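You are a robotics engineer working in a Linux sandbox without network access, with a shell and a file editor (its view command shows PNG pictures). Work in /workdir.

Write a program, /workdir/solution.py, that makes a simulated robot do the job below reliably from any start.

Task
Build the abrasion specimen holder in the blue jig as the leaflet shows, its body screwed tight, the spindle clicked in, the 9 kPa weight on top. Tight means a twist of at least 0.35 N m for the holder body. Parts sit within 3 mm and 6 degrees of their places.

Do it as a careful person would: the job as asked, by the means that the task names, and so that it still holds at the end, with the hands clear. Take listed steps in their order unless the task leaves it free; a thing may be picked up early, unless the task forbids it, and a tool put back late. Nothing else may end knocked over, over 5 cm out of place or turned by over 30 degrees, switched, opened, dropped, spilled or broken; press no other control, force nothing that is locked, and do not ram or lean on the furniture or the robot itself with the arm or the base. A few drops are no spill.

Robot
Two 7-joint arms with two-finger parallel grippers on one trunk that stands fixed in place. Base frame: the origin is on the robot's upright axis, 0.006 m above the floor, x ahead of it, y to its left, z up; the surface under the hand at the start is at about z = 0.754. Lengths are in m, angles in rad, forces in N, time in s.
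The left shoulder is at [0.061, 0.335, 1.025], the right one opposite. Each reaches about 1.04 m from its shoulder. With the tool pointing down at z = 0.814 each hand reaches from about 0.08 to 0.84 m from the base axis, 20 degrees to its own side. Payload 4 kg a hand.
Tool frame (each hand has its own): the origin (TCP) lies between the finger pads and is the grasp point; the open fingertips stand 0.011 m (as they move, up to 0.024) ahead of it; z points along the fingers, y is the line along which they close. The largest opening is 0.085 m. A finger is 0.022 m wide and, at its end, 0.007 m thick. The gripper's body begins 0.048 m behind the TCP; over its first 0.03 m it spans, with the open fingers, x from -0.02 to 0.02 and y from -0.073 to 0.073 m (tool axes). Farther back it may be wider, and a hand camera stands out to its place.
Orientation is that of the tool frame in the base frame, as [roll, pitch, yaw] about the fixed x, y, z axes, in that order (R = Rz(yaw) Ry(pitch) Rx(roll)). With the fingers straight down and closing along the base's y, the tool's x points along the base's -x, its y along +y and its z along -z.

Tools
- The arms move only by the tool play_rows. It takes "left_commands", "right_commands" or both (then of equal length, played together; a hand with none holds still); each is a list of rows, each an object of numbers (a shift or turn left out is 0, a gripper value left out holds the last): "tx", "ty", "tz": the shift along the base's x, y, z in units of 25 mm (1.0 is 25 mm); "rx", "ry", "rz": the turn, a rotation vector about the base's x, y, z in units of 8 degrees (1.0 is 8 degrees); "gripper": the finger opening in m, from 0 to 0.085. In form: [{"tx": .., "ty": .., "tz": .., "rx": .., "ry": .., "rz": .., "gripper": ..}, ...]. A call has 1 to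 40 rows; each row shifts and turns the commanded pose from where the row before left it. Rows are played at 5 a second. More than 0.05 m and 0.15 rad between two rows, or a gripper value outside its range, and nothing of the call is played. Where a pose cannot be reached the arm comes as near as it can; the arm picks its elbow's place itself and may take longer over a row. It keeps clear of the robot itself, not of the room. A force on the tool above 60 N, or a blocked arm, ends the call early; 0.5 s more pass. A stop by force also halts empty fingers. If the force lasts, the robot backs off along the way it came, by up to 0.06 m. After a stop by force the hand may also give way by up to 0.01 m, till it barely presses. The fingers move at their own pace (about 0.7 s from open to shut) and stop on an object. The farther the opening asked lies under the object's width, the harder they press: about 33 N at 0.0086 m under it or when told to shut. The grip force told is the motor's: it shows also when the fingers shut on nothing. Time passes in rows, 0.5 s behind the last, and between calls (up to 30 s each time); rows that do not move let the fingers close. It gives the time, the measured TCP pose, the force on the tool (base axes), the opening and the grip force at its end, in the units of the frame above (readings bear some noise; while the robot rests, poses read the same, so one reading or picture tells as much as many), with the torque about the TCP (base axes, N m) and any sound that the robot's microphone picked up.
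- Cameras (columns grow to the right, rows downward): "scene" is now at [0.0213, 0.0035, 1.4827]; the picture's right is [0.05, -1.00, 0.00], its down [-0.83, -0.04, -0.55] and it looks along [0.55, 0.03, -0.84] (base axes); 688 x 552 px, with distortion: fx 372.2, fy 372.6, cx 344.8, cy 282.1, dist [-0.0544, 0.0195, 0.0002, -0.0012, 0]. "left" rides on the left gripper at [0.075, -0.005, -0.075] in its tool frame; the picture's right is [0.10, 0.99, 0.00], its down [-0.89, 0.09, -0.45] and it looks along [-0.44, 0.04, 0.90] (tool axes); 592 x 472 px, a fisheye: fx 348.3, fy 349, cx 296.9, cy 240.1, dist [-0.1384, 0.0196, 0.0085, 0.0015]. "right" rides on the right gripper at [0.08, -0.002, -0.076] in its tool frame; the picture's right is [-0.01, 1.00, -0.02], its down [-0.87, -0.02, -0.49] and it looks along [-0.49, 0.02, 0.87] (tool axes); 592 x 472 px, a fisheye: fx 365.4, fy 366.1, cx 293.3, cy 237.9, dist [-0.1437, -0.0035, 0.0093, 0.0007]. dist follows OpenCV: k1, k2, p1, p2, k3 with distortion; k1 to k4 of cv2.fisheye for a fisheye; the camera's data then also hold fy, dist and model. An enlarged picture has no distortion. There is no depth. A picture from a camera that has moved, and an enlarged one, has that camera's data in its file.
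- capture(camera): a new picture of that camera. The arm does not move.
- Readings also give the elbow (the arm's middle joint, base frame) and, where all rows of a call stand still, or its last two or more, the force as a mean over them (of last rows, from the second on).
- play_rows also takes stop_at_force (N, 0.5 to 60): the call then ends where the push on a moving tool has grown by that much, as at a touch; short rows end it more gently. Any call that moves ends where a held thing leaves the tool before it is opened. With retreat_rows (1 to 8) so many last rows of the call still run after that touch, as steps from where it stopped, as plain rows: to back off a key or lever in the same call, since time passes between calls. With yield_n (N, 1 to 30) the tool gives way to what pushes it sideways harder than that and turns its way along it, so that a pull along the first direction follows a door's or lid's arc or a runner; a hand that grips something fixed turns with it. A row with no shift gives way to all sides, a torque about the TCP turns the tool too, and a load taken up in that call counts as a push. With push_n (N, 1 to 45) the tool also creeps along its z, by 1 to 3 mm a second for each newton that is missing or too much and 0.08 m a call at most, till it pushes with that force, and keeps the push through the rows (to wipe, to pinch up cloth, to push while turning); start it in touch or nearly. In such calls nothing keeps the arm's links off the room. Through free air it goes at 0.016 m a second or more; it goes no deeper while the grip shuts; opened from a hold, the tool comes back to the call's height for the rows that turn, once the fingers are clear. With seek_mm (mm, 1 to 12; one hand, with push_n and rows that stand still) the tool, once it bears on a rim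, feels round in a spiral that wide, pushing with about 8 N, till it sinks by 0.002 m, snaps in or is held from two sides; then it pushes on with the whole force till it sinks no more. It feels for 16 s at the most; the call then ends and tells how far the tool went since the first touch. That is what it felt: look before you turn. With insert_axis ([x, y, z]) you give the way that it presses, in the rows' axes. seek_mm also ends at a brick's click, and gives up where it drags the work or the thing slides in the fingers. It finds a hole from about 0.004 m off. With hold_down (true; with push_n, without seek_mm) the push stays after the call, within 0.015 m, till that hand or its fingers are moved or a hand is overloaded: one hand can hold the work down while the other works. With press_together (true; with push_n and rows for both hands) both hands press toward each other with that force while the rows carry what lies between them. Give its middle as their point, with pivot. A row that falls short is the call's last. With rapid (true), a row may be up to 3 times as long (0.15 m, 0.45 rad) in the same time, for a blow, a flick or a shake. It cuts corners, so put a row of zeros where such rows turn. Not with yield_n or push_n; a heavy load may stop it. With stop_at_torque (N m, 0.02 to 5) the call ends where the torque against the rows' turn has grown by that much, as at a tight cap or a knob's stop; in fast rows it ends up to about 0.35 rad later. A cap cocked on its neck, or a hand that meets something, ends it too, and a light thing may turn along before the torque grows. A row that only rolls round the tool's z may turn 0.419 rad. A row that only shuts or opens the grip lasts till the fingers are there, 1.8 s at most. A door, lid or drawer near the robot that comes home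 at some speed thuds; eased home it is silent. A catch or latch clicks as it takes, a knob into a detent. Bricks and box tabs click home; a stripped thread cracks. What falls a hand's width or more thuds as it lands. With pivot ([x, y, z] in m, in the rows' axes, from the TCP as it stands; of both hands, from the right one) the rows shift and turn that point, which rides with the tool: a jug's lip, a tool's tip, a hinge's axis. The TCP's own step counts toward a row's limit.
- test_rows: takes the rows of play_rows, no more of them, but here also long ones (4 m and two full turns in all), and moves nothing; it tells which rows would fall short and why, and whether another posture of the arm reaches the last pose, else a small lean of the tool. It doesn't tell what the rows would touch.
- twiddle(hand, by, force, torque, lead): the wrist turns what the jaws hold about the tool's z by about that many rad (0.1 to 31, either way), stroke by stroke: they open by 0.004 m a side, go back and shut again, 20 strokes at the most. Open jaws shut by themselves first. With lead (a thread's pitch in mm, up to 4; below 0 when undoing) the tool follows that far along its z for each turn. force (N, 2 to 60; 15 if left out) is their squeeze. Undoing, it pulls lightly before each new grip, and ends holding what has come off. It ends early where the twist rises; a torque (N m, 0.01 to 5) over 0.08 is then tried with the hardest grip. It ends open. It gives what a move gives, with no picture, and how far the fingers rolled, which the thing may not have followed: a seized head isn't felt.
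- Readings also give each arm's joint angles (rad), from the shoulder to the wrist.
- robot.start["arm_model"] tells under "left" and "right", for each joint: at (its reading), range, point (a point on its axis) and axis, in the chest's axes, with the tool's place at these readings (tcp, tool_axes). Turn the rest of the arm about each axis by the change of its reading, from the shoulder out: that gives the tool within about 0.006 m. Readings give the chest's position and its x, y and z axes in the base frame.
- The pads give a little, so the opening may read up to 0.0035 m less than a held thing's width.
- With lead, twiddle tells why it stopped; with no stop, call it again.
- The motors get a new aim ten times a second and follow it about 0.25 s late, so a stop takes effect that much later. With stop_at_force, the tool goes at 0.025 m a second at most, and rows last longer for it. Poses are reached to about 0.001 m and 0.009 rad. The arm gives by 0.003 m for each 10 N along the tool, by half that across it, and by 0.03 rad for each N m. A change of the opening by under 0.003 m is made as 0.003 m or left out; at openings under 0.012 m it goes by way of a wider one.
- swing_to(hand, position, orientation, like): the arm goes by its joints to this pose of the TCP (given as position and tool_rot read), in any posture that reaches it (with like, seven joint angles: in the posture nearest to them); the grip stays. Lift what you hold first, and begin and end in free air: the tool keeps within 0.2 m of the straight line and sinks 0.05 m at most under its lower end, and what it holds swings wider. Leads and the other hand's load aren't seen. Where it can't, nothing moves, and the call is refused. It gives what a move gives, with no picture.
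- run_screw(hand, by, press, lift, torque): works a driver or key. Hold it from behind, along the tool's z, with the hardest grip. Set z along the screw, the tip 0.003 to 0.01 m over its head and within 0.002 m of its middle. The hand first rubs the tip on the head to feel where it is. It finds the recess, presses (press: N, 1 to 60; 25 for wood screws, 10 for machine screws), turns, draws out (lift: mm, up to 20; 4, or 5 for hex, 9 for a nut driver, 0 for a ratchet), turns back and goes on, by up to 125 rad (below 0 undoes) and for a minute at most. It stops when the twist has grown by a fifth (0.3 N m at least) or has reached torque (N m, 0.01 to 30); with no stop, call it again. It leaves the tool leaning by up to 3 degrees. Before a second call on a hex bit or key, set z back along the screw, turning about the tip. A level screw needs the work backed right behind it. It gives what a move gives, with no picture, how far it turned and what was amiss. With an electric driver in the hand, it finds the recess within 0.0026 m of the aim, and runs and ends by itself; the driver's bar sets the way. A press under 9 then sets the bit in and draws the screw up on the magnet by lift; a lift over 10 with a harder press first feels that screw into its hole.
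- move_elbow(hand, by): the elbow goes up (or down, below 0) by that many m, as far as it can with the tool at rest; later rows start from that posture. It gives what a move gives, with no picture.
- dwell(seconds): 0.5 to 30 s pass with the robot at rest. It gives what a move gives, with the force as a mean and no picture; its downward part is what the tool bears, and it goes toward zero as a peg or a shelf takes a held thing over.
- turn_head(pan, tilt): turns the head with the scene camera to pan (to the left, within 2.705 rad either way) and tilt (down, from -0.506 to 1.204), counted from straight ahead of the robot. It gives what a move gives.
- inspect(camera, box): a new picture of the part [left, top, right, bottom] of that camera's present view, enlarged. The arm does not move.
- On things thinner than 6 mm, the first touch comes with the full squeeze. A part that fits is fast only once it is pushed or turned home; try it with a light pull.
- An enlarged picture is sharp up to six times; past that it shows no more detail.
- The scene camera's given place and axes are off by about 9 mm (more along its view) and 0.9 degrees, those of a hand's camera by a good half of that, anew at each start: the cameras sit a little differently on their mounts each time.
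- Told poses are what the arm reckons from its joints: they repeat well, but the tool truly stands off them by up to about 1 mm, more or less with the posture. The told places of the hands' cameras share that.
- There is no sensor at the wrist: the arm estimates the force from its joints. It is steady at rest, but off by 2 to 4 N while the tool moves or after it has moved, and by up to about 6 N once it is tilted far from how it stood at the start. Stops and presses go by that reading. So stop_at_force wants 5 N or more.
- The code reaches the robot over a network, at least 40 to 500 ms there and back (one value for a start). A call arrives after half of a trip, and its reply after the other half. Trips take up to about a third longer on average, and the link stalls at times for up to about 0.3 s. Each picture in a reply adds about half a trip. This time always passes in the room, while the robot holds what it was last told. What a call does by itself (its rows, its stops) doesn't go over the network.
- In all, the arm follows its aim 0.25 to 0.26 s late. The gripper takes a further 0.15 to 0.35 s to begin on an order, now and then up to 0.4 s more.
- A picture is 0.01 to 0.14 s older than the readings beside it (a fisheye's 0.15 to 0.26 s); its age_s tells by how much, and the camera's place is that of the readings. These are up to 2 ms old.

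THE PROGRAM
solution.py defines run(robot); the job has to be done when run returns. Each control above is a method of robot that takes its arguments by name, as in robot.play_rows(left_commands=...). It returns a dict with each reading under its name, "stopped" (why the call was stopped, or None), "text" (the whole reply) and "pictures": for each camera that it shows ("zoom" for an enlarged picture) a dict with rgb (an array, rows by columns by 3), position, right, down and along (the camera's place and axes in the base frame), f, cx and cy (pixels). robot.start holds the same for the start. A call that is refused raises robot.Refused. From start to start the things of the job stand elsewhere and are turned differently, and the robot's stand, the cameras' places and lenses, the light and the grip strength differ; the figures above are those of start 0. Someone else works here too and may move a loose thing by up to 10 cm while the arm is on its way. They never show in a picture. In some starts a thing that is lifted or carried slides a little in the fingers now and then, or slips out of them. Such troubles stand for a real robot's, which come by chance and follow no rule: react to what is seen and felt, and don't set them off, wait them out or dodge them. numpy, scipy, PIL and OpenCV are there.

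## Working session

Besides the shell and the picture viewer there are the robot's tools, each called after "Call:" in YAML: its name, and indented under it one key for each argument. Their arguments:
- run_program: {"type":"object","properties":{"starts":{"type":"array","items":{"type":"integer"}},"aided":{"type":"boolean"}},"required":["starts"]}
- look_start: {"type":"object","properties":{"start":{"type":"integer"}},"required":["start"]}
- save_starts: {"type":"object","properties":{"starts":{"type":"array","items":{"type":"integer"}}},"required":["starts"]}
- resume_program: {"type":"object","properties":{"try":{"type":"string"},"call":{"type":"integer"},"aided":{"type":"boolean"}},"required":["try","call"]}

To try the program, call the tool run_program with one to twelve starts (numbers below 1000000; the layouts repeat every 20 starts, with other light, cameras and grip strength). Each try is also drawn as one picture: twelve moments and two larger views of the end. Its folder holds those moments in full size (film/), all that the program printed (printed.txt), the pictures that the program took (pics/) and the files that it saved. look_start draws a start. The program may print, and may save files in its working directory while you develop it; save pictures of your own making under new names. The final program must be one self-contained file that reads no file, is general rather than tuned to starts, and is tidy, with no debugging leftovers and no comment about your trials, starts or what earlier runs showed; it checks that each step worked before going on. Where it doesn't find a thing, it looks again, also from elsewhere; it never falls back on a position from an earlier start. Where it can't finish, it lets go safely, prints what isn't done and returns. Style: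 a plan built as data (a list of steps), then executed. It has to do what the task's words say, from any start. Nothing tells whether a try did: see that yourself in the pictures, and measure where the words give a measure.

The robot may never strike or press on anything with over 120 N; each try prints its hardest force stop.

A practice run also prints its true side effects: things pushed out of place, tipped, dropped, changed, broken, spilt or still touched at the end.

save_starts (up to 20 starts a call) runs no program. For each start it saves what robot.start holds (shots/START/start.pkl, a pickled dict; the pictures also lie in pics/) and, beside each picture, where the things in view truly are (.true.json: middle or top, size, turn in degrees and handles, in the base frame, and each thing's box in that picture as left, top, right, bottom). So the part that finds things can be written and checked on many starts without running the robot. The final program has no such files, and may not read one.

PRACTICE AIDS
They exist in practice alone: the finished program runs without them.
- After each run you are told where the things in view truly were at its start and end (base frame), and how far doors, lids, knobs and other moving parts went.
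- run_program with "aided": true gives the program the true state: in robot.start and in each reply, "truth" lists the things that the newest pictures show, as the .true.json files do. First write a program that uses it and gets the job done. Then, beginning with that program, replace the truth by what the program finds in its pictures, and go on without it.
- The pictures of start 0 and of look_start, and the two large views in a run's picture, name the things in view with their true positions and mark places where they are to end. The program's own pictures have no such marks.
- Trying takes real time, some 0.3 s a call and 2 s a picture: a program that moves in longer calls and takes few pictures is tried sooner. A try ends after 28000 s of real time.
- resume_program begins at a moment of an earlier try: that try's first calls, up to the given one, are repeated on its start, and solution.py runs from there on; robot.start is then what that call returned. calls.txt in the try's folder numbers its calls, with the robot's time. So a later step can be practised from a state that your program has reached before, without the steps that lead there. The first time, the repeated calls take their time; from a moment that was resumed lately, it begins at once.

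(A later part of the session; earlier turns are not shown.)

```bash
cd /workdir && cat dev/c_find.py dev/d_arm.py
```

```text
# ---------------------------------------------------------------- finding things

WORK_CENTRE = np.array([0.52, 0.0, 0.0])
MOUNT_LEEWAY = np.array([4 * MM] * 3 + [0.008] * 3)


def blue_outlines(view):
    blue = view.mask(BLUE) & (view.hues[..., 0] + view.hues[..., 1] < -0.22)
    outlines = cv2.findContours(blue.astype(np.uint8), cv2.RETR_EXTERNAL, cv2.CHAIN_APPROX_NONE)[0]
    return [outline[:, 0] for outline in outlines if cv2.contourArea(outline) > 150]


def plate_of(view, outline, z):
    """The jig that an outline at this height would be, and how unlike the jig's plate the outline is."""
    flat = view.on_plane(outline, z)[:, :2].astype(np.float32)
    centre, sides, angle = cv2.minAreaRect(flat)
    short, long = np.sort(sides) + 1e-6
    unlike = abs(np.log(long / 0.1)) + abs(np.log(short / 0.09)) + 2 * (1 - cv2.contourArea(flat) / (long * short))
    yaw = np.radians(angle) + (np.pi / 2 if sides[1] > sides[0] else 0)
    return Thing(JIG, at_height(centre, z), turn(UP * yaw), 1.0, 1.0), unlike


def spot_jig(views):
    """Rough places for the jig, likeliest first: blue patches that two views agree to be such a plate."""
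    found = []
    for pair in itertools.combinations(views, 2):
        for outlines in itertools.product(*map(blue_outlines, pair)):
            rays = [unit(view.rays(outline).mean(axis=0)) for view, outline in zip(pair, outlines)]
            point, miss = crossing([view.camera()[0] for view in pair], rays)
            if miss < 0.035 and 0.45 < point[2] < 1.0:
                plates = sorted((plate_of(*seen, point[2]) for seen in zip(pair, outlines)), key=lambda p: p[1])
                found.append((plates[0][1] + plates[1][1] + 10 * miss, plates[0][0]))
    return [jig for unlike, jig in sorted(found, key=lambda f: f[0]) if unlike < 2.0]


def jig_in(view, rough):
    """The jig as a single view shows it, near a rough place."""
    yaws = [quarter + off for quarter in (0, np.pi / 2) for off in (-0.1, 0, 0.1)]
    tries = [slide(replace(rough, wide=rough.wide * size), view, 0.035, yaws=yaws, pitch=2 * MM)
             for size in (0.88, 0.94, 1.0, 1.06, 1.12)]
    return fit(best(tries), [view], leeway(aside=3, yaw=0.05, wide=0.03), reaches=(4, 2.5, 1.6, 1.0, 0.7))


def align(view, jig):
    """Correct a camera's mount so that it sees the jig where the jig is."""
    seen = jig_in(view, jig)
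    if seen.match > 0.35:
        view.mount[:3] += (jig.foot - seen.foot) @ view.camera()[1]
        fit(jig, [view], leeway(), reaches=(4, 2.5, 1.6, 1.0, 0.7), mount_leeway=2 * MOUNT_LEEWAY)


def candidates(pose, views, spots):
    """Where round the spots a thing in this pose might be, with how well it shows there."""
    found = []
    for spot in spots:
        guess = replace(pose, foot=pose.foot + at_height(spot - pose.middle, 0))
        view = min(views, key=lambda v: abs(v.project(guess.middle) / v.rgb.shape[1::-1] - 0.5).max())
        found.append(slide(guess, view, 0.05, pitch=1.5 * MM))
    return found


def open_yaws(thing):
    """The turns about the upright that are worth trying for a roughly known thing."""
    if thing.tilt > 0.5:
        return np.linspace(-0.15, 0.15, 5)
    return np.arange(6) * np.pi / 18 if thing.shape.slabs[0].sides else (0.0,)


def locate(guess, views, hiders):
    """The thing near the guess, at whatever height two views from different places agree on."""
    seen = [best(slide(guess.raised(rise), view, 0.03, hiders, open_yaws(guess), 1.2 * MM)
                 for rise in np.linspace(-0.024, 0.024, 7)) for view in views]
    eyes = [view.camera()[0] for view in views]
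    middle, miss = crossing(eyes, [unit(thing.middle - eye) for thing, eye in zip(seen, eyes)])
    if miss > 4 * MM:
        return replace(guess, match=0.0)
    thing = replace(seen[-1], foot=seen[-1].foot + middle - seen[-1].middle)
    return fit(thing, views, leeway(aside=3, up=3, tilt=0.05, yaw=0.1, wide=0.01, tall=0.04), hiders)


# ---------------------------------------------------------------- what stands in the way

def bare_table(view, jig):
    """The pixels that show nothing but the table top, whose hues are learnt round the jig."""
    around = np.vstack([jig.foot + radius * circle(48) for radius in (0.08, 0.11, 0.14)])
    table = np.median(view.sample(view.hues, around), axis=0)
    odd = np.any((view.hues < table - [0.07, 0.07, 0.6]) | (view.hues > table + [0.07, 0.12, 0.25]), axis=-1)
    light = view.tones.mean(axis=-1)
    detail = abs(light - cv2.GaussianBlur(light, (0, 0), 2.0))
    if not odd.all():
        odd |= detail > max(5 * np.median(detail[~odd]), 0.006)
    patches, _ = ndimage.label(ndimage.binary_dilation(odd, iterations=2), np.ones((3, 3)))
    things = (patches > 0) & (np.bincount(patches.ravel()) > 90)[patches]
    patches, _ = ndimage.label(~ndimage.binary_dilation(things, iterations=3))
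    beside_jig = np.bincount(view.sample(patches, around), minlength=patches.max() + 1) > 8
    return ndimage.binary_dilation((patches > 0) & beside_jig[patches], iterations=3)


class Clutter:
    """A map of how high things may stand on the table: space through which bare table shows is free."""
    PITCH, HALF, TALLEST = 0.006, 0.72, 0.3

    def __init__(self, views, jig, table):
        self.table = table
        self.cells = plane_grid(at_height(WORK_CENTRE, table), self.HALF, self.PITCH)
        masks = [bare_table(view, jig) for view in views]

        def hidden(points):
            return ~np.any([view.sample(mask, points) for view, mask in zip(views, masks)], axis=0)

        self.widened = {}
        self.bare = ~hidden(self.cells)
        inland = ndimage.binary_erosion(self.footprint(self.cells[self.bare]), iterations=5)
        standing = ndimage.binary_dilation(inland & ~self.bare, iterations=6)
        self.heights = np.where(standing & ~self.bare, table + 0.02, table)
        for z in table + np.arange(0.02, self.TALLEST, 0.01):
            standing[standing] = hidden(self.cells[standing] + UP * (z - table))
            self.heights[standing] = z + 0.01

    def index(self, points):
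        steps = np.rint((points[..., :2] - self.cells[0, 0, :2]) / self.PITCH).astype(int)
        return tuple(np.moveaxis(np.clip(steps, 0, len(self.cells) - 1), -1, 0))

    def footprint(self, points):
        area = np.zeros(self.cells.shape[:2], np.uint8)
        if len(points):
            cv2.fillConvexPoly(area, cv2.convexHull(np.stack(self.index(points)[::-1], axis=-1).astype(np.int32)), 1)
        return area > 0

    def account_for(self, things):
        """Put the true heights of known things in place of what their outlines alone suggest."""
        known = np.any([self.footprint(thing.hull()) for thing in things], axis=0)
        near = ndimage.distance_transform_edt(~known) * self.PITCH < 0.033
        self.heights[near] = np.minimum(self.heights[near], self.table + 0.02)
        for thing in things:
            self.add(thing)

    def add(self, thing):
        area = self.footprint(thing.hull())
        self.heights[area] = np.maximum(self.heights[area], thing.hull()[:, 2].max())
        self.widened = {}

    def depth(self, points, margin):
        """How deep points are in the clutter, when that is widened by the margin."""
        if margin not in self.widened:
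            size = 2 * round(margin / self.PITCH) + 1
            self.widened[margin] = cv2.dilate(self.heights, cv2.getStructuringElement(cv2.MORPH_ELLIPSE, (size, size)))
        return self.widened[margin][self.index(points)] - points[..., 2]

    def openness(self, spot):
        """On what share of its sides a spot has bare table; small for a picture on the leaflet."""
        around = spot + circle(16)[:, None] * np.arange(0.02, 0.13, self.PITCH)[:, None]
        return self.bare[self.index(around)].any(axis=1).mean()

    def free_spot(self, near):
        room = np.minimum(ndimage.distance_transform_edt(self.bare) * self.PITCH, 0.07)
        merit = 20 * room - np.linalg.norm(self.cells - near, axis=-1)
        return self.cells[np.unravel_index(merit.argmax(), merit.shape)]


# ---------------------------------------------------------------- the robot

OPEN = 0.085
ROLL_LIMIT = 2.65
GIVE = 0.0003       # of the arm along the tool, in m per N
ROW_FIELDS = ("tx", "ty", "tz", "rx", "ry", "rz")


def tip_lead(opening):
    """How far the fingertips stand ahead of the TCP; the fingers swing on 57 mm links."""
    return np.sqrt(0.05715**2 - (opening / 2 - 0.0052)**2) - 0.0327


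@lru_cache
def hand_hull(opening):
    """Points on the underside of the fingers, the palm, the wrist and the camera, in the tool's frame."""
    tip, half = tip_lead(opening), opening / 2
    outline = ((0.011, half + 0.007, tip), (0.014, half + 0.022, tip - 0.035), (0.02, half + 0.03, tip - 0.055),
               (0.02, 0.07, -0.052), (0.02, 0.03, -0.048))
    fingers = [(across * x, side * y, z) for x, y, z in outline for across in (-1, 0, 1) for side in (-1, 1)]
    wrist = np.vstack([0.05 * circle(16) - [0, 0, back] for back in (0.085, 0.2)])
    camera = plane_grid(np.array([0.08, 0, -0.055]), 0.026, 0.013).reshape(-1, 3)
    return np.vstack([fingers, wrist, camera])


@dataclass(frozen=True, eq=False)
class Tool:
    """A hand at a pose."""
    position: np.ndarray
    axes: np.ndarray
    opening: float = OPEN

    def to_base(self, points):
        return self.position + points @ self.axes.T

    def to_own(self, points):
        return (points - self.position) @ self.axes

    def hull(self):
        return self.to_base(hand_hull(round(self.opening, 3)))

    def contains(self, points):
        x, y, z = np.moveaxis(self.to_own(points), -1, 0)
        outside, behind = abs(y) - self.opening / 2, tip_lead(self.opening) - z
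        return (abs(x) < 0.012) & (behind > -0.0005) & (outside > -0.0003) & (outside < 0.013)

    def carrying(self, held):
        """A thing given in the tool's frame, in the base frame."""
        return replace(held, foot=self.to_base(held.foot), axes=self.axes @ held.axes)

    def holding(self, thing):
        """A thing given in the base frame, in the tool's frame."""
        return replace(thing, foot=self.to_own(thing.foot), axes=self.axes.T @ thing.axes)

    def putting(self, held, foot, yaw):
        """The pose in which the held thing stands upright on this foot."""
        axes = turn(UP * yaw) @ held.axes.T
        return replace(self, position=foot - axes @ held.foot, axes=axes)

    def shifted(self, by):
        return replace(self, position=self.position + by)

    def raised(self, by):
        return self.shifted(UP * by)

    def at_least(self, z):
        return self.raised(max(z - self.position[2], 0))


class Link:
    """The robot, with its newest readings and the sounds that it has heard."""

    def __init__(self, robot):
        self.robot = robot
        self.state = dict(robot.start)
        self.sounds = []

    def call(self, name, **arguments):
        try:
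            reply = getattr(self.robot, name)(**arguments)
        except self.robot.Refused as refusal:
            raise Setback(f"{name} was refused: {refusal}") from None
        self.state.update(reply)
        self.sounds += [line for line in reply["text"].splitlines() if line.startswith("heard")]
        return reply


class Camera:
    tool = None

    def __init__(self, link, name):
        self.link, self.name = link, name
        self.mount = np.zeros(6)
        self.wide = View(link.state["pictures"][name], self.mount, self.tool)

    def look(self):
        reply = self.link.call("capture", camera=self.name)
        self.wide = View(reply["pictures"][self.name], self.mount, self.tool)
        return self.wide

    def outlook(self):
        """A view with the geometry that a picture would have now."""
        return self.wide

    def enlarge(self, points):
        pixels = self.outlook().project(points.reshape(-1, 3))
        low, high = np.maximum(pixels.min(axis=0), 0), np.minimum(pixels.max(axis=0), self.wide.rgb.shape[1::-1])
        if min(high - low) < 10:
            return self.look()
        reply = self.link.call("inspect", camera=self.name, box=[int(v) for v in (*low, *high)])
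        return View(reply["pictures"]["zoom"], self.mount, self.tool)

    def look_at(self, thing, margin):
        return self.enlarge(thing.hull()[:, None] + margin * circle(8))


class Arm(Camera):
    """An arm with its hand and its camera; held is what it holds, in the tool's frame."""

    def __init__(self, link, name):
        super().__init__(link, name)
        model = link.state["arm_model"][name]
        joints = np.array(model["point"])
        self.shoulder = link.state["chest position"] + joints[1] @ np.array(link.state["chest axes"])
        self.side = np.sign(self.shoulder[1])
        self.length = np.linalg.norm(joints[3] - joints[1]) + np.linalg.norm(joints[5] - joints[3])
        self.hand_length = np.linalg.norm(model["tcp"] - joints[5])
        self.roll_sign = -np.sign(np.dot(model["axis"][6], model["tool_axes"][2]))
        self.aim = self.tool
        self.held = None

    def read(self, name):
        return self.link.state[f"{self.name}_{name}"]

    @property
    def tool(self):
        axes = Rotation.from_euler("xyz", self.read("tool_rot")).as_matrix()
        return Tool(np.array(self.read("position")), axes, self.read("grip_width"))

    @property
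    def load(self):
        return self.tool.carrying(self.held)

    @property
    def twisted(self):
        """Whether the upper arm or the forearm has wandered far round its own axis."""
        return max(np.abs(self.read("joint angles")[2:5:2])) > 1.5

    def is_at(self, goal):
        tool = self.tool
        return (np.linalg.norm(tool.position - goal.position) < 8 * MM
                and np.linalg.norm(turn_between(tool.axes, goal.axes)) < 0.1)

    def outlook(self):
        wide, tool = self.wide, self.tool
        place = {name: tool.axes @ wide.tool.axes.T @ wide.data[name] for name in ("right", "down", "along")}
        place["position"] = tool.to_base(wide.tool.to_own(wide.data["position"]))
        return View({**wide.data, **place}, self.mount, tool)

    def wrist(self, tool):
        return tool.position - self.hand_length * tool.axes[:, 2] - self.shoulder

    def roll(self, tool):
        """The last joint's angle for this pose, with the elbow up."""
        return wrap(bearing(upright(-tool.axes[:, 2]) @ tool.axes[:, 0]) - bearing(self.wrist(tool)))

    def spare_reach(self, tool):
        """How far the wrist is from where the arm would be stretched out or folded up."""
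        distance = np.linalg.norm(self.wrist(tool))
        return min(self.length - 0.012 - distance, distance - 0.27)

    def within_reach(self, tool):
        """The pose, drawn in or pushed out level as far as the arm needs."""
        wrist = self.wrist(tool)
        spans = np.sqrt(np.maximum(np.array([0.27, self.length - 0.012])**2 - wrist[2]**2, 0))
        span = np.hypot(*wrist[:2])
        return tool.shifted(level(bearing(wrist)) * (np.clip(span, *spans) - span))

    def play(self, steps, grip=None, **options):
        """Play steps (a shift in m and a turn in rad each); returns why they were stopped, if they were."""
        rows = [dict(zip(ROW_FIELDS, np.r_[step[:3] / 0.025, np.degrees(step[3:]) / 8].tolist())) for step in steps]
        if grip is not None:
            rows[0]["gripper"] = float(np.clip(grip, 0, OPEN))
        for first in range(0, len(rows), 40):
            reply = self.link.call("play_rows", **{f"{self.name}_commands": rows[first:first + 40]}, **options)
            if reply["stopped"]:
                return reply["stopped"]
        return None

    def rest(self, rows, **options):
        return self.play([np.zeros(6)] * rows, **options)

    def grip(self, opening):
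        self.rest(2, grip=opening)

    def spin(self, angle, pace, **options):
        """Turn about the upright; returns whether that was stopped, and how far the hand turned."""
        count = max(int(np.ceil(abs(angle) / pace)), 1)
        before = bearing(self.tool.axes[:, 0])
        stopped = self.play([np.r_[0, 0, 0, 0, 0, angle / count]] * count, **options)
        return bool(stopped), angle / 2 + wrap(bearing(self.tool.axes[:, 0]) - before - angle / 2)

    def ease_off(self):
        """Take back the downward push that the arm's give has stored."""
        self.play([np.r_[UP * max(self.read("contact_force")[2], 0) * GIVE, 0, 0, 0], np.zeros(6)])

    def swing(self, goal):
        """Go to the goal by the joints, ending in the plain posture with the elbow up."""
        plain = [-bearing(self.wrist(goal)), 0.2, 0.0, 1.5, 0.0, 1.6, float(self.roll_sign * self.roll(goal))]
        self.link.call("swing_to", hand=self.name, position=goal.position.tolist(), like=plain,
                       orientation=Rotation.from_matrix(goal.axes).as_euler("xyz").tolist())

    def path(self, start, goal, pace):
        """Poses on the straight way, turning the way round that keeps the last joint within its range."""
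        roll = 0.0 if self.twisted else self.roll_sign * self.read("joint angles")[6]
        roll += wrap(self.roll(start) - roll)
        swing = self.roll(goal) - roll + wrap(bearing(self.wrist(goal)) - bearing(self.wrist(start)))
        tip = turn_between(start.axes @ turn(-UP * swing), goal.axes)
        way = goal.position - start.position
        count = int(np.ceil(max(np.linalg.norm(way) / pace, (abs(swing) + np.linalg.norm(tip)) / 0.145, 1)))
        return [Tool(start.position + way * share, turn(tip * share) @ start.axes @ turn(-UP * swing * share),
                     max(start.opening, goal.opening))
                for share in np.cumsum([0, 0.5] + [1] * (count - 1) + [0.5]) / count]

    def go(self, goal, pace=0.04, **options):
        """Move straight towards the goal, by pace a row; returns why that was stopped, if it was."""
        start = self.tool
        if (np.linalg.norm(start.position - self.aim.position) < 2 * MM
                and np.linalg.norm(turn_between(start.axes, self.aim.axes)) < 0.015):
            start = self.aim
        poses = self.path(start, goal, pace)
        self.aim = goal
        return self.play([np.r_[b.position - a.position, turn_between(a.axes, b.axes)]
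                          for a, b in zip(poses, poses[1:] + poses[-1:])], **options)

    def move(self, goal, pace=0.04, **options):
        """Move straight to the goal and make sure of having got there."""
        stopped = self.go(goal, pace, **options)
        if stopped or not self.is_at(goal):
            raise Setback(stopped or "the hand did not get to its place")

    def settle(self, goal, point=np.zeros(3)):
        """Work off the joints' dead band until a point of the tool (own frame) is where the goal has it."""
        for within in np.linspace(0.4, 0.8, 8) * MM:
            tool = self.tool
            miss = goal.to_base(point) - tool.to_base(point)
            twist = turn_between(tool.axes, goal.axes)
            twist *= abs(twist) > 0.01
            if np.linalg.norm(miss) < within and not twist.any():
                return
            if not self.is_at(goal):
                raise Setback("the hand did not get to its place")
            self.play([0.6 * np.r_[miss, twist], np.zeros(6)])
```

```bash
cd /workdir && cat dev/e_bench.py
```

```text
# ---------------------------------------------------------------- the workplace

@dataclass(frozen=True)
class Part:
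    """How a part is handled; lengths are nominal mm."""
    shape: Shape
    width: float                    # between the fingers
    grip: float                     # height of the fingertips on the part
    base: Shape                     # what it comes to rest on
    seat: float                     # how high on that its foot rests
    slack: float = 1.5              # how much higher it may stop and still count as seated
    perches: tuple = (0, 10, 12)    # heights over the table at which it may stand, the usual one first
    soft: bool = False
    rival: Shape = None             # what it could be mistaken for


HEADINGS = np.arange(36) * np.pi / 18
LEANS = (0.0, 0.15, -0.15, 0.3, -0.3, 0.45, 0.6, 0.75)
VANTAGES = ((0.36, 0.0, 1.0), (0.48, -0.15, 1.1), (0.3, 0.15, 0.9))    # x of the parked hands, head pan, head tilt
JIG_FLOOR = 10


class Bench:
    """What is known of the workplace, and how the hands get about in it."""

    def __init__(self, robot):
        self.link = Link(robot)
        self.head = Camera(self.link, "scene")
        self.arms = [Arm(self.link, name) for name in ("left", "right")]
        self.cameras = [self.head, *self.arms]
        self.park_height = max(min(arm.tool.position[2] + 0.08, arm.shoulder[2] + 0.155) for arm in self.arms)
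        self.vantages = itertools.cycle(VANTAGES)
        self.vantage = next(self.vantages)
        self.jig = None
        self.clutter = None
        self.offsets = {}           # calibrated arm: where it finds the jig, from self.jig
        self.places = {}            # shape: where it was last seen lying
        self.stack = {JIG: 0.0}     # shape: height of its foot over the floor of the jig's pocket
        self.heights = []           # measured scales in height, with their weights
        self.tiles = {}             # camera: its enlarged views of the table since the last survey
        self.tight = False

    @property
    def table(self):
        return self.jig.on_axis(-JIG_FLOOR)[2]

    def perches(self, part):
        return self.table + np.array(part.perches) * self.jig.tall * MM

    def in_jig(self, shape, height, arm=None):
        return replace(self.jig, shape=shape, foot=self.jig.foot + self.offsets.get(arm, 0) + UP * height)

    def built(self, arm=None):
        return [self.in_jig(shape, height, arm) for shape, height in self.stack.items()]

    def seat(self, part, arm=None):
        return self.in_jig(part.shape, self.stack[part.base] + part.seat * self.jig.tall * MM, arm)

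    def summit(self, arm):
        return max((thing.top for thing in self.built(arm)), key=lambda top: top[2])

    def add_to_stack(self, part):
        self.stack[part.shape] = self.seat(part).foot[2] - self.jig.foot[2]
        self.places.pop(part.shape, None)
        self.clutter.account_for(self.built())

    def note(self, thing, weight):
        """Remember where a part lies; all parts share one scale in height, so learn that too."""
        self.places[thing.shape] = thing
        self.heights.append((thing.tall, weight * min(thing.shape.height, 30)**2))
        self.jig = replace(self.jig, tall=np.average([h[0] for h in self.heights], weights=[h[1] for h in self.heights]))
        self.clutter.account_for(self.built() + list(self.places.values()))

    # ------------------------------------------------------------ getting about

    def cleared(self, tool, held=None):
        """The pose, raised as far as the clutter needs."""
        points = np.vstack([tool.hull()] + ([tool.carrying(held).hull()] if held else []))
        return tool.raised(max(self.clutter.depth(points, 0.012).max() + 0.012, 0))

    def travel(self, arm, goal):
        """Up, across and down, as low as the clutter allows."""
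        start = arm.tool
        height = max(self.cleared(pose.raised(self.table - pose.position[2]), arm.held).position[2]
                     for pose in arm.path(start, goal, 0.012))
        stations = [arm.within_reach(pose.at_least(height)) for pose in (start, goal) if pose.position[2] < height]
        for pose in stations + [goal]:
            arm.move(pose, **({"pace": 0.03} if arm.held else {"grip": goal.opening}))

    def park(self, arm):
        position = np.array([self.vantage[0], 0.45 * arm.side, self.park_height])
        parked = Tool(position, tool_axes(bearing(position - WORK_CENTRE), -0.4))
        for rise in (0.1, 1.0):
            if arm.tool.position[2] < self.park_height - 0.03:
                arm.go(arm.within_reach(arm.tool.at_least(min(arm.tool.position[2] + rise, self.park_height))))
        if not arm.is_at(parked) and arm.tool.position[2] > self.park_height - 0.05:
            arm.go(parked, grip=None if arm.held else OPEN)
        if arm.twisted or not arm.is_at(parked):
            arm.swing(parked)

    def crowding(self, tool):
        hull = tool.hull()
        return sum(np.clip(self.clutter.depth(hull, margin) + 0.005, 0, 0.03).sum() * weight
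                   for margin, weight in ((0.0, 1.0), (0.012, 1.0), (0.024, 0.3)))

    def awkwardness(self, arm, tool):
        """What speaks against a pose: clutter, the arm's limits, the robot's trunk."""
        spare = min(arm.spare_reach(tool), arm.spare_reach(tool.raised(0.08)))
        roll = abs(arm.roll(tool))
        if spare < 0 or roll > ROLL_LIMIT:
            return np.inf
        across_trunk = -arm.side * tool.position[1] - 0.7 * (tool.position[0] - 0.3)
        near_trunk = 0.17 - tool.hull()[:, 0].min()
        return (self.crowding(tool) + 0.2 * max(roll - 2.3, 0) + 0.5 * max(0.1 - spare, 0)
                + 10 * max(across_trunk, 0) + 10 * max(near_trunk, 0))

    def grasp_pose(self, part, thing, heading, lean=0.0):
        """The open hand round a thing; heading and lean count as if the thing stood upright."""
        width = part.width * thing.wide * MM
        axes = upright(thing.axes[:, 2]).T @ tool_axes(heading, lean)
        tips = thing.on_axis(part.grip + (0 if part.soft else 6 * abs(np.sin(lean))))
        shut = Tool(tips - axes @ [-0.005 * np.sign(lean), 0, tip_lead(width)], axes, width)
        if not part.soft:
            shut = shut.raised(max(self.table + 1.5 * MM - shut.hull()[:, 2].min(), 0))
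        return replace(shut, opening=max(width + 0.014, 0.028))

    def choose_grasp(self, part, thing):
        """The arm, heading and lean that suit both taking the thing and putting it in the jig."""
        options = []
        for arm, lean in itertools.product(self.offsets, LEANS):
            taking, putting = ([self.awkwardness(arm, self.grasp_pose(part, place, heading, lean))
                                for heading in HEADINGS] for place in (thing, self.seat(part, arm)))
            options.append((min(taking) + min(putting) + 3 * abs(lean), arm, HEADINGS[np.argmin(taking)], lean))
        cost, *choice = min(options, key=lambda option: option[0])
        if cost == np.inf:
            raise Setback(f"the {part.shape.name} is out of reach")
        return choice

    def hand_over_jig(self):
        """An arm whose camera looks down on what is built; one is brought there if none is."""
        for arm in self.offsets:
            if apart(arm.tool.position, self.jig.foot) < 0.05:
                return arm
        options = [(arm, arm.within_reach(Tool(self.summit(arm) + UP * 0.14, tool_axes(heading))))
                   for arm in self.offsets for heading in HEADINGS]
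        arm, pose = min(options, key=lambda option: self.awkwardness(option[0], option[1].raised(-0.09)))
        self.travel(arm, self.cleared(pose))
        return arm

    # ------------------------------------------------------------ looking

    def stand_back(self):
        for arm in self.arms:
            self.park(arm)
        if not np.allclose(self.link.state["head pan, tilt"], self.vantage[1:], atol=0.02):
            self.link.call("turn_head", pan=self.vantage[1], tilt=self.vantage[2])
        self.tiles = {}
        return [camera.look() for camera in self.cameras]

    def map_clutter(self):
        self.clutter = Clutter([camera.wide for camera in self.cameras], self.jig, self.table)
        self.clutter.account_for(self.built() + list(self.places.values()))

    def survey(self):
        self.stand_back()
        self.map_clutter()

    def confirm(self, camera, part, guess):
        """The guess, tried in an enlarged view; its match is zero if the part's rival explains that view better."""
        view = camera.look_at(guess, 0.035)

        def fitted(thing, room):
            return fit(slide(thing, view, 0.012, self.built(), open_yaws(thing)), [view],
                       leeway(aside=2, yaw=0.1, wide=room, tall=0.05 + room), self.built(), reaches=(2.5, 1.6, 1.0, 0.7))

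        thing = fitted(guess, 0.015)
        rival = part.rival and fitted(replace(guess, shape=part.rival, tall=1.0), 0.06)
        if rival and rival.match - rival.shape.proof > thing.match - thing.shape.proof:
            return replace(thing, match=0.0)
        return thing

    def cross_check(self, camera, part, thing):
        """The thing at the height at which another camera sees it too; a picture on the leaflet fails this."""
        sight = camera.wide.camera()[0] - thing.middle
        guesses = [replace(thing, foot=thing.foot + sight * (z - thing.foot[2]) / sight[2], wide=self.jig.wide)
                   for z in self.perches(part)]
        for other in sorted(set(self.cameras) - {camera}, key=lambda c: apart(c.wide.camera()[0], thing.foot)):
            view = other.look_at(thing, 0.05)
            seen = [fit(slide(guess, view, 0.008, self.built(), open_yaws(guess)), [view],
                        leeway(aside=1, yaw=0.1, wide=0.015, tall=0.05), self.built(), reaches=(1.6, 1.0, 0.7))
                    for guess in guesses]
            agreed = [(apart(guess.foot, there.foot), guess) for guess, there in zip(guesses, seen) if there.proven]
            if agreed:
                return min(agreed, key=lambda pair: pair[0])[1]
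        return replace(thing, match=0.0)

    def sightings(self, part):
        """Things that may be the part: at its last place, then all over the table as each camera shows it."""
        if part.shape in self.places:
            yield self.confirm(self.head, part, self.places[part.shape])
        centre = at_height(WORK_CENTRE, self.table)
        spots = [spot for spot in plane_grid(centre, 0.6, 0.1)[2:-2].reshape(-1, 3) if self.clutter.openness(spot) > 0.1]
        standing = self.in_jig(part.shape, self.perches(part)[0] - self.jig.foot[2])
        for camera in self.cameras:
            if camera not in self.tiles:
                areas = [plane_grid(centre + [x, y, 0], 0.24, 0.24) for x in (-0.2, 0.2) for y in (-0.4, 0, 0.4)]
                self.tiles[camera] = [camera.enlarge(np.vstack([area, area[1:] + UP * 0.05])) for area in areas]
            guesses = [guess for guess in candidates(standing, self.tiles[camera], spots)
                       if guess.match > 0.15 and self.clutter.openness(guess.foot) > 0.45]
            guesses.sort(key=lambda guess: -guess.match)
            guesses = [g for i, g in enumerate(guesses) if all(apart(g.foot, h.foot) > 0.012 for h in guesses[:i])]
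            for group in ([g for g in guesses[:3] if g.match > 0.75 * guesses[0].match], guesses[1:5]):
                for thing in sorted((self.confirm(camera, part, guess) for guess in group), key=lambda t: -t.match):
                    if thing.proven:
                        yield self.cross_check(camera, part, thing)

    def find(self, part):
        for thing in self.sightings(part):
            if thing.proven:
                self.note(thing, 0.05)
                return replace(thing, wide=self.jig.wide, tall=self.jig.tall)
        self.vantage = next(self.vantages)
        raise Setback(f"the {part.shape.name} is nowhere to be seen")

    def measure(self, arm, part, guess, grasp):
        """The part's exact pose, from beside the grasp and from over it; the hand stays over it."""
        over = arm.within_reach(grasp.raised(guess.hull()[:, 2].max() + 0.03 - grasp.hull()[:, 2].min()))
        sides = [arm.within_reach(self.cleared(over.shifted(side * over.axes[:, 1] + UP * 0.02))) for side in (-0.08, 0.08)]
        views = []
        for pose in (min(sides, key=lambda p: p.position[2] - 2 * apart(p.position, over.position)), over):
            self.travel(arm, pose)
            views.append(arm.look_at(guess, 0.03))
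        thing = locate(guess, views, self.built(arm))
        perches = self.perches(part) + self.offsets[arm][2]
        perch = perches[np.argmin(abs(perches - thing.foot[2]))]
        if thing.match and thing.tilt < 0.08 and abs(perch - thing.foot[2]) < 2.5 * MM:
            thing = replace(thing, foot=at_height(thing.middle, perch), axes=upright(thing.axes[:, 2]) @ thing.axes)
            thing = fit(thing, views, leeway(aside=1, up=0.3, tilt=0.003, yaw=0.03, wide=0.005, tall=0.03), self.built(arm))
        if not thing.proven:
            raise Setback(f"the {part.shape.name} is not where it was seen")
        self.note(thing, 1.0)
        return thing
```

```bash
cd /workdir && cat dev/f_steps.py
```

```text
# ---------------------------------------------------------------- getting ready

# wrist roll, height over the jig and shift to the side of each view that calibrates a hand's camera
CALIBRATION_VIEWS = ((2.4, 0.2, 0.08), (2.4, 0.2, -0.08), (2.4, 0.1, 0.0), (0.9, 0.13, 0.0),
                     (-0.9, 0.13, 0.0), (-2.4, 0.2, 0.06), (-2.4, 0.1, 0.0))


def find_jig(bench, _):
    for rough in spot_jig(bench.stand_back())[:4]:
        views = [camera.look_at(rough, 0.04) for camera in bench.cameras]
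        jig = best(jig_in(view, rough) for view in views)
        if jig.proven:
            bench.jig = replace(jig, foot=rough.foot)
            for view in views:
                align(view, bench.jig)
            return
    bench.vantage = next(bench.vantages)
    raise Setback("the jig is nowhere to be seen")


def calibrate(bench, arm):
    """Fit the hand camera's mount and the jig to views from all round, and take the jig's height by touch."""
    jig, views = bench.jig, []
    for roll, height, aside in CALIBRATION_VIEWS:
        axes = tool_axes(bearing(jig.foot - arm.shoulder) + arm.side * roll)
        pose = Tool(jig.foot + UP * height + axes @ [0.7 * abs(aside), aside, 0], axes)
        bench.travel(arm, arm.within_reach(bench.cleared(arm.within_reach(pose))))
        views.append(arm.look_at(jig, 0.025))
    arm.mount[:] = 0
    jig = fit(jig, views, leeway(aside=20, up=20, yaw=0.1, wide=0.1, tall=0.06), mount_leeway=MOUNT_LEEWAY,
              reaches=(20, 14, 10, 7, 5, 3.5, 2.5, 1.6, 1.0, 0.7, 0.5, 0.5))
    if not jig.proven:
        raise Setback(f"the {arm.name} camera's views of the jig do not agree")
    touch = min((Tool(jig.foot + UP * tip_lead(0.02), tool_axes(heading), 0.02) for heading in HEADINGS),
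                key=lambda pose: bench.awkwardness(arm, pose) + 0.02 * abs(arm.roll(pose) - arm.roll(arm.tool)))
    bench.travel(arm, touch.raised(0.025))
    if not arm.go(touch.raised(-0.02), pace=1.2 * MM, stop_at_force=7):
        raise Setback("the floor of the jig's pocket was not felt")
    error = arm.tool.position[2] - touch.position[2]
    arm.mount[:3] += UP * error @ views[-1].camera()[1]
    return jig.raised(error)


def calibrate_hands(bench, _):
    for arm in sorted(bench.arms, key=lambda a: apart(a.shoulder, bench.jig.foot)):
        if arm not in bench.offsets and arm.spare_reach(Tool(bench.jig.foot + UP * 0.12, tool_axes(0))) > 0:
            bench.survey()
            jig = calibrate(bench, arm)
            if not bench.offsets:
                bench.jig = replace(jig, tall=1.0)
                bench.stand_back()
                for camera in bench.cameras:
                    if camera is not arm:
                        align(camera.look_at(jig, 0.04), jig)
            bench.offsets[arm] = jig.foot - bench.jig.foot


def take_stock(bench, _):
    """Find all parts now, so that the hands keep clear of them; one that is missed is sought again in its turn."""
    bench.survey()
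    for part in dict.fromkeys(step.part for step in PLAN if step.part):
        try:
            bench.find(part)
        except Setback as setback:
            print(f"Taking stock: {setback}.")


# ---------------------------------------------------------------- handling parts

def fetch(bench, part):
    """Find the part and lift it; returns the arm that holds it."""
    bench.survey()
    guess = bench.find(part)
    arm, heading, lean = bench.choose_grasp(part, guess)
    thing = bench.measure(arm, part, guess, bench.grasp_pose(part, guess, heading, lean))
    grasp = bench.grasp_pose(part, thing, heading, lean)
    width = part.width * thing.wide * MM
    over = grasp.raised(thing.hull()[:, 2].max() + 0.004 - grasp.hull()[:, 2].min())
    arm.move(over, pace=0.012)
    arm.settle(over)
    if part.soft:
        arm.grip(width + 4.2 * MM)
        arm.go(grasp, pace=MM, stop_at_force=7)
        arm.grip(width + 1.0 * MM)
        arm.grip(width - 2.2 * MM)
    else:
        arm.move(grasp, pace=0.005, stop_at_force=10)
        arm.settle(grasp)
        arm.grip(width - 0.01)
    arm.held = arm.tool.holding(thing)
    if not feels_held(arm, part):
        raise Setback(f"the fingers did not close on the {part.shape.name}")
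    arm.move(arm.tool.raised(0.02), pace=0.004)
    see_in_hand(bench, arm, part)
    return arm


def feels_held(arm, part):
    if not arm.held:
        return False
    if part.soft:
        return arm.read("grasp_force") < 10
    return abs(arm.tool.opening - part.width * arm.held.wide * MM) < 4.5 * MM


def see_in_hand(bench, arm, part):
    """Look how the part sits between the fingers now; returns whether it has slid."""
    expected, built = arm.load, bench.built(arm)
    view = arm.look_at(expected, 0.02)
    if part.soft:
        if view.sample(view.mask(part.shape.colour), expected.raised(2 * MM).skin()).mean() < 0.5:
            raise Setback(f"the {part.shape.name} is not seen between the fingers")
        return False
    seen = fit(expected, [view], leeway(aside=1, up=0.3, tilt=0.005, yaw=0.02), built)
    tipped = [expected.turned(arm.tool.axes[:, 1] * angle, arm.tool.position).raised(rise)
              for angle in np.linspace(-0.24, 0.24, 9) for rise in np.linspace(-0.009, 0.006, 6)]
    slid = best(slide(thing, view, 0.012, built) for thing in tipped)
    slid = fit(slid, [view], leeway(aside=2, up=2, tilt=0.04, yaw=0.05), built)
    if slid.match > seen.match + 0.05:
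        seen = slid
    if seen.match < 0.8 * part.shape.proof:
        raise Setback(f"the {part.shape.name} is not seen between the fingers")
    arm.held = arm.tool.holding(seen)
    return np.linalg.norm(seen.foot - expected.foot) > 2 * MM


def line_up(bench, arm, part):
    """Bring the held part just over its place; returns the pose in which it would be seated."""
    seat, summit = bench.seat(part, arm), bench.summit(arm)
    yaws = seat.yaw + HEADINGS[::6 if part.shape.slabs[0].sides else 1]

    def cost(yaw):
        pose = arm.tool.putting(arm.held, seat.foot, yaw)
        return bench.awkwardness(arm, pose) + 0.02 * abs(arm.roll(pose) - arm.roll(arm.tool))

    yaw = min(yaws, key=cost)
    for _ in range(4):
        bench.travel(arm, arm.tool.putting(arm.held, summit + UP * 0.02, yaw))
        if not see_in_hand(bench, arm, part):
            break
    hover = arm.tool.putting(arm.held, summit + UP * 0.004, yaw)
    if part.soft:
        hover = hover.raised(summit[2] + 1.2 * MM - hover.hull()[:, 2].min())
    arm.move(hover, pace=0.005)
    arm.settle(hover, arm.held.foot)
    return arm.tool.putting(arm.held, seat.foot, yaw)


def lower(bench, arm, part):
    """Lower the held part till it rests, feeling round for the way in where it stops short."""
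    for _ in range(3):
        seated = line_up(bench, arm, part)

        def is_down():
            return arm.tool.position[2] < seated.position[2] + part.slack * MM

        arm.go(seated.raised(-0.004), pace=1.6 * MM, stop_at_force=7)
        if not is_down():
            arm.rest(2, push_n=10, seek_mm=3, insert_axis=[0, 0, -1])
        if is_down():
            return
        arm.move(arm.tool.raised(0.02), pace=0.005)
    raise Setback(f"the {part.shape.name} does not go down into its place")


def release(arm, part):
    for wider in (3.6, 6.0) if part.soft else (max(14.0, 30.0 - part.width),):
        arm.grip(arm.tool.opening + wider * MM)
    arm.held = None
    arm.move(arm.tool.raised(0.05), pace=0.015)


def set_in(bench, part):
    arm = fetch(bench, part)
    lower(bench, arm, part)
    release(arm, part)


def lay_in(bench, part):
    """The fingers do not fit into the ring beside a disc, so they let it go right over the rim."""
    arm = fetch(bench, part)
    line_up(bench, arm, part)
    release(arm, part)


def click_in(bench, part):
    arm = fetch(bench, part)
    bench.link.sounds.clear()
    lower(bench, arm, part)
    for push in (15, 30, 45):
        if not bench.link.sounds:
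            arm.rest(5, push_n=push, insert_axis=[0, 0, -1])
    arm.ease_off()
    release(arm, part)


def free_sector(bench, arm, part):
    """The pose from which the hand can turn the part farthest clockwise, that angle, and what speaks against it."""
    thing = bench.seat(part, arm)
    poses = [bench.grasp_pose(part, thing, bearing(thing.foot - arm.shoulder) + roll) for roll in np.arange(-2.6, 2.65, 0.1)]
    costs = ndimage.maximum_filter1d([bench.awkwardness(arm, pose) for pose in poses], 11, mode="constant", cval=np.inf)
    runs, _ = ndimage.label(costs <= costs.min() + 0.08)
    longest = np.flatnonzero(runs == np.bincount(runs, runs > 0).argmax())
    return poses[min(longest[-1] + 5, len(poses) - 1)], 0.1 * (len(longest) + 9), costs.min()


def screw_tight(bench, part):
    arm, start, sweep, _ = min(((arm, *free_sector(bench, arm, part)) for arm in bench.offsets),
                               key=lambda o: o[3] - 0.1 * o[2] + apart(o[0].tool.position, bench.jig.foot))
    for other in bench.arms:
        if other is not arm:
            bench.park(other)
    bench.travel(arm, start.raised(0.055))
    arm.move(start, pace=0.005, stop_at_force=10)
    arm.settle(start)
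    width = part.width * bench.jig.wide * MM

    def stroke(angle, pace, torque):
        """Grip, turn clockwise, let go and turn back; returns whether the twist rose to the torque."""
        arm.grip(width - 0.01)
        resisted, turned = arm.spin(-angle, pace, stop_at_torque=torque)
        arm.grip(width + 0.008)
        arm.spin(-turned, 0.41)
        arm.move(replace(start, opening=arm.tool.opening))
        return resisted

    for _ in range(int(45 / sweep)):
        if stroke(sweep, 0.35, 0.5):
            stroke(1.0, 0.04, 0.75)
            bench.tight = stroke(0.5, 0.04, 0.55)
        if bench.tight:
            break
    arm.move(arm.tool.raised(0.06), pace=0.015)


def let_go(bench, part):
    """Put what a hand still holds back where it came from, and open the hands."""
    for arm in bench.arms:
        if feels_held(arm, part):
            spot = bench.places[part.shape].foot
            pose = min((arm.tool.putting(arm.held, spot, yaw) for yaw in HEADINGS), key=lambda p: bench.awkwardness(arm, p))
            bench.travel(arm, pose.raised(0.025))
            arm.go(pose.raised(0 if part.soft else -0.005), pace=2 * MM, stop_at_force=7)
            release(arm, part)
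        arm.held = None
        arm.grip(max(arm.tool.opening + 0.012, 0.03))


# ---------------------------------------------------------------- checks

def sits_in_place(bench, part):
    arm = bench.hand_over_jig()
    seat = bench.seat(part, arm)
    view = arm.look_at(seat, 0.02)
    others = [thing for thing in bench.built(arm) if thing.shape is not part.shape]
    seen = fit(seat, [view], leeway(aside=1, up=1, tilt=0.02, yaw=0.03), others)
    coloured = view.sample(view.mask(part.shape.colour), seen.skin()).mean() > 0.35
    return seen.proven and coloured and np.linalg.norm(seen.middle - seat.middle) < 3 * MM and seen.tilt < 0.09


def lies_in_ring(bench, part):
    """Whether the disc's colour covers the floor of the ring, but not its rim."""
    arm = bench.hand_over_jig()
    seat, ring = bench.seat(part, arm), bench.in_jig(RING, 0, arm)
    view = arm.look_at(ring, 0.02)
    floor = seat.to_base(np.vstack([radius * circle(24) for radius in (5, 11, 16)]) + UP * part.shape.height)
    floor = floor[in_sight(view, floor, [ring])]
    rim = ring.to_base(22 * circle(48) + UP * RING.height)
    mask = view.mask(part.shape.colour)
    return view.sample(mask, floor).mean() > 0.9 and view.sample(mask, rim).mean() < 0.08


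def is_clicked_in(bench, part):
    return bool(bench.link.sounds) and sits_in_place(bench, part)


# ---------------------------------------------------------------- the plan

@dataclass(frozen=True)
class Step:
    says: str
    do: Callable
    check: Callable
    part: Part = None


DISC_PERCHES = (24, 0, 10, 12)

PLAN = [
    Step("find the jig", find_jig, lambda bench, _: bench.jig is not None),
    Step("calibrate the hands on the jig", calibrate_hands, lambda bench, _: bool(bench.offsets)),
    Step("take stock of the parts", take_stock, lambda bench, _: bool(bench.places)),
    Step("seat the clamp ring in the jig", set_in, sits_in_place,
         Part(RING, width=45, grip=8.5, base=JIG, seat=0)),
    Step("lay the cloth specimen in the ring", lay_in, lies_in_ring,
         Part(CLOTH, width=38, grip=-3, base=RING, seat=2.8, perches=DISC_PERCHES, soft=True)),
    Step("lay the foam disc on the cloth", lay_in, lies_in_ring,
         Part(FOAM, width=38, grip=-3, base=CLOTH, seat=1.5, perches=DISC_PERCHES, soft=True, rival=INSERT)),
    Step("set the brass insert on the foam", set_in, sits_in_place,
         Part(INSERT, width=14, grip=13, base=FOAM, seat=3)),
    Step("set the holder body on the ring", set_in, sits_in_place,
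         Part(BODY, width=56, grip=3, base=RING, seat=14.4)),
    Step("screw the holder body tight", screw_tight, lambda bench, part: bench.tight and sits_in_place(bench, part),
         Part(BODY, width=56, grip=2, base=RING, seat=10.2)),
    Step("click the spindle into the body", click_in, is_clicked_in,
         Part(SPINDLE, width=8, grip=71.5, base=BODY, seat=26.4, slack=4, perches=(17, 12, 0))),
    Step("put the 9 kPa weight on the spindle", set_in, sits_in_place,
         Part(WEIGHT, width=56, grip=4, base=SPINDLE, seat=69.3, slack=4, rival=THICK_WEIGHT)),
]


def carry_out(step, bench):
    """Try a step until its check holds; returns whether it does."""
    broken_off = False
    for _ in range(10):
        try:
            if broken_off:
                let_go(bench, step.part)
                if bench.jig:
                    bench.survey()
            else:
                step.do(bench, step.part)
            broken_off = False
            if step.check(bench, step.part):
                if step.part:
                    bench.add_to_stack(step.part)
                return True
        except Setback as setback:
            print(f"While trying to {step.says}: {setback}.")
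            broken_off = True
    return False


def run(robot):
    bench = Bench(robot)
    left_over = list(itertools.dropwhile(lambda step: carry_out(step, bench), PLAN))
    try:
        for arm in bench.arms:
            bench.park(arm)
    except Setback as setback:
        print(f"While clearing the hands: {setback}.")
    print("Not done: " + "; ".join(step.says for step in left_over) + "." if left_over else "The holder is built.")
```

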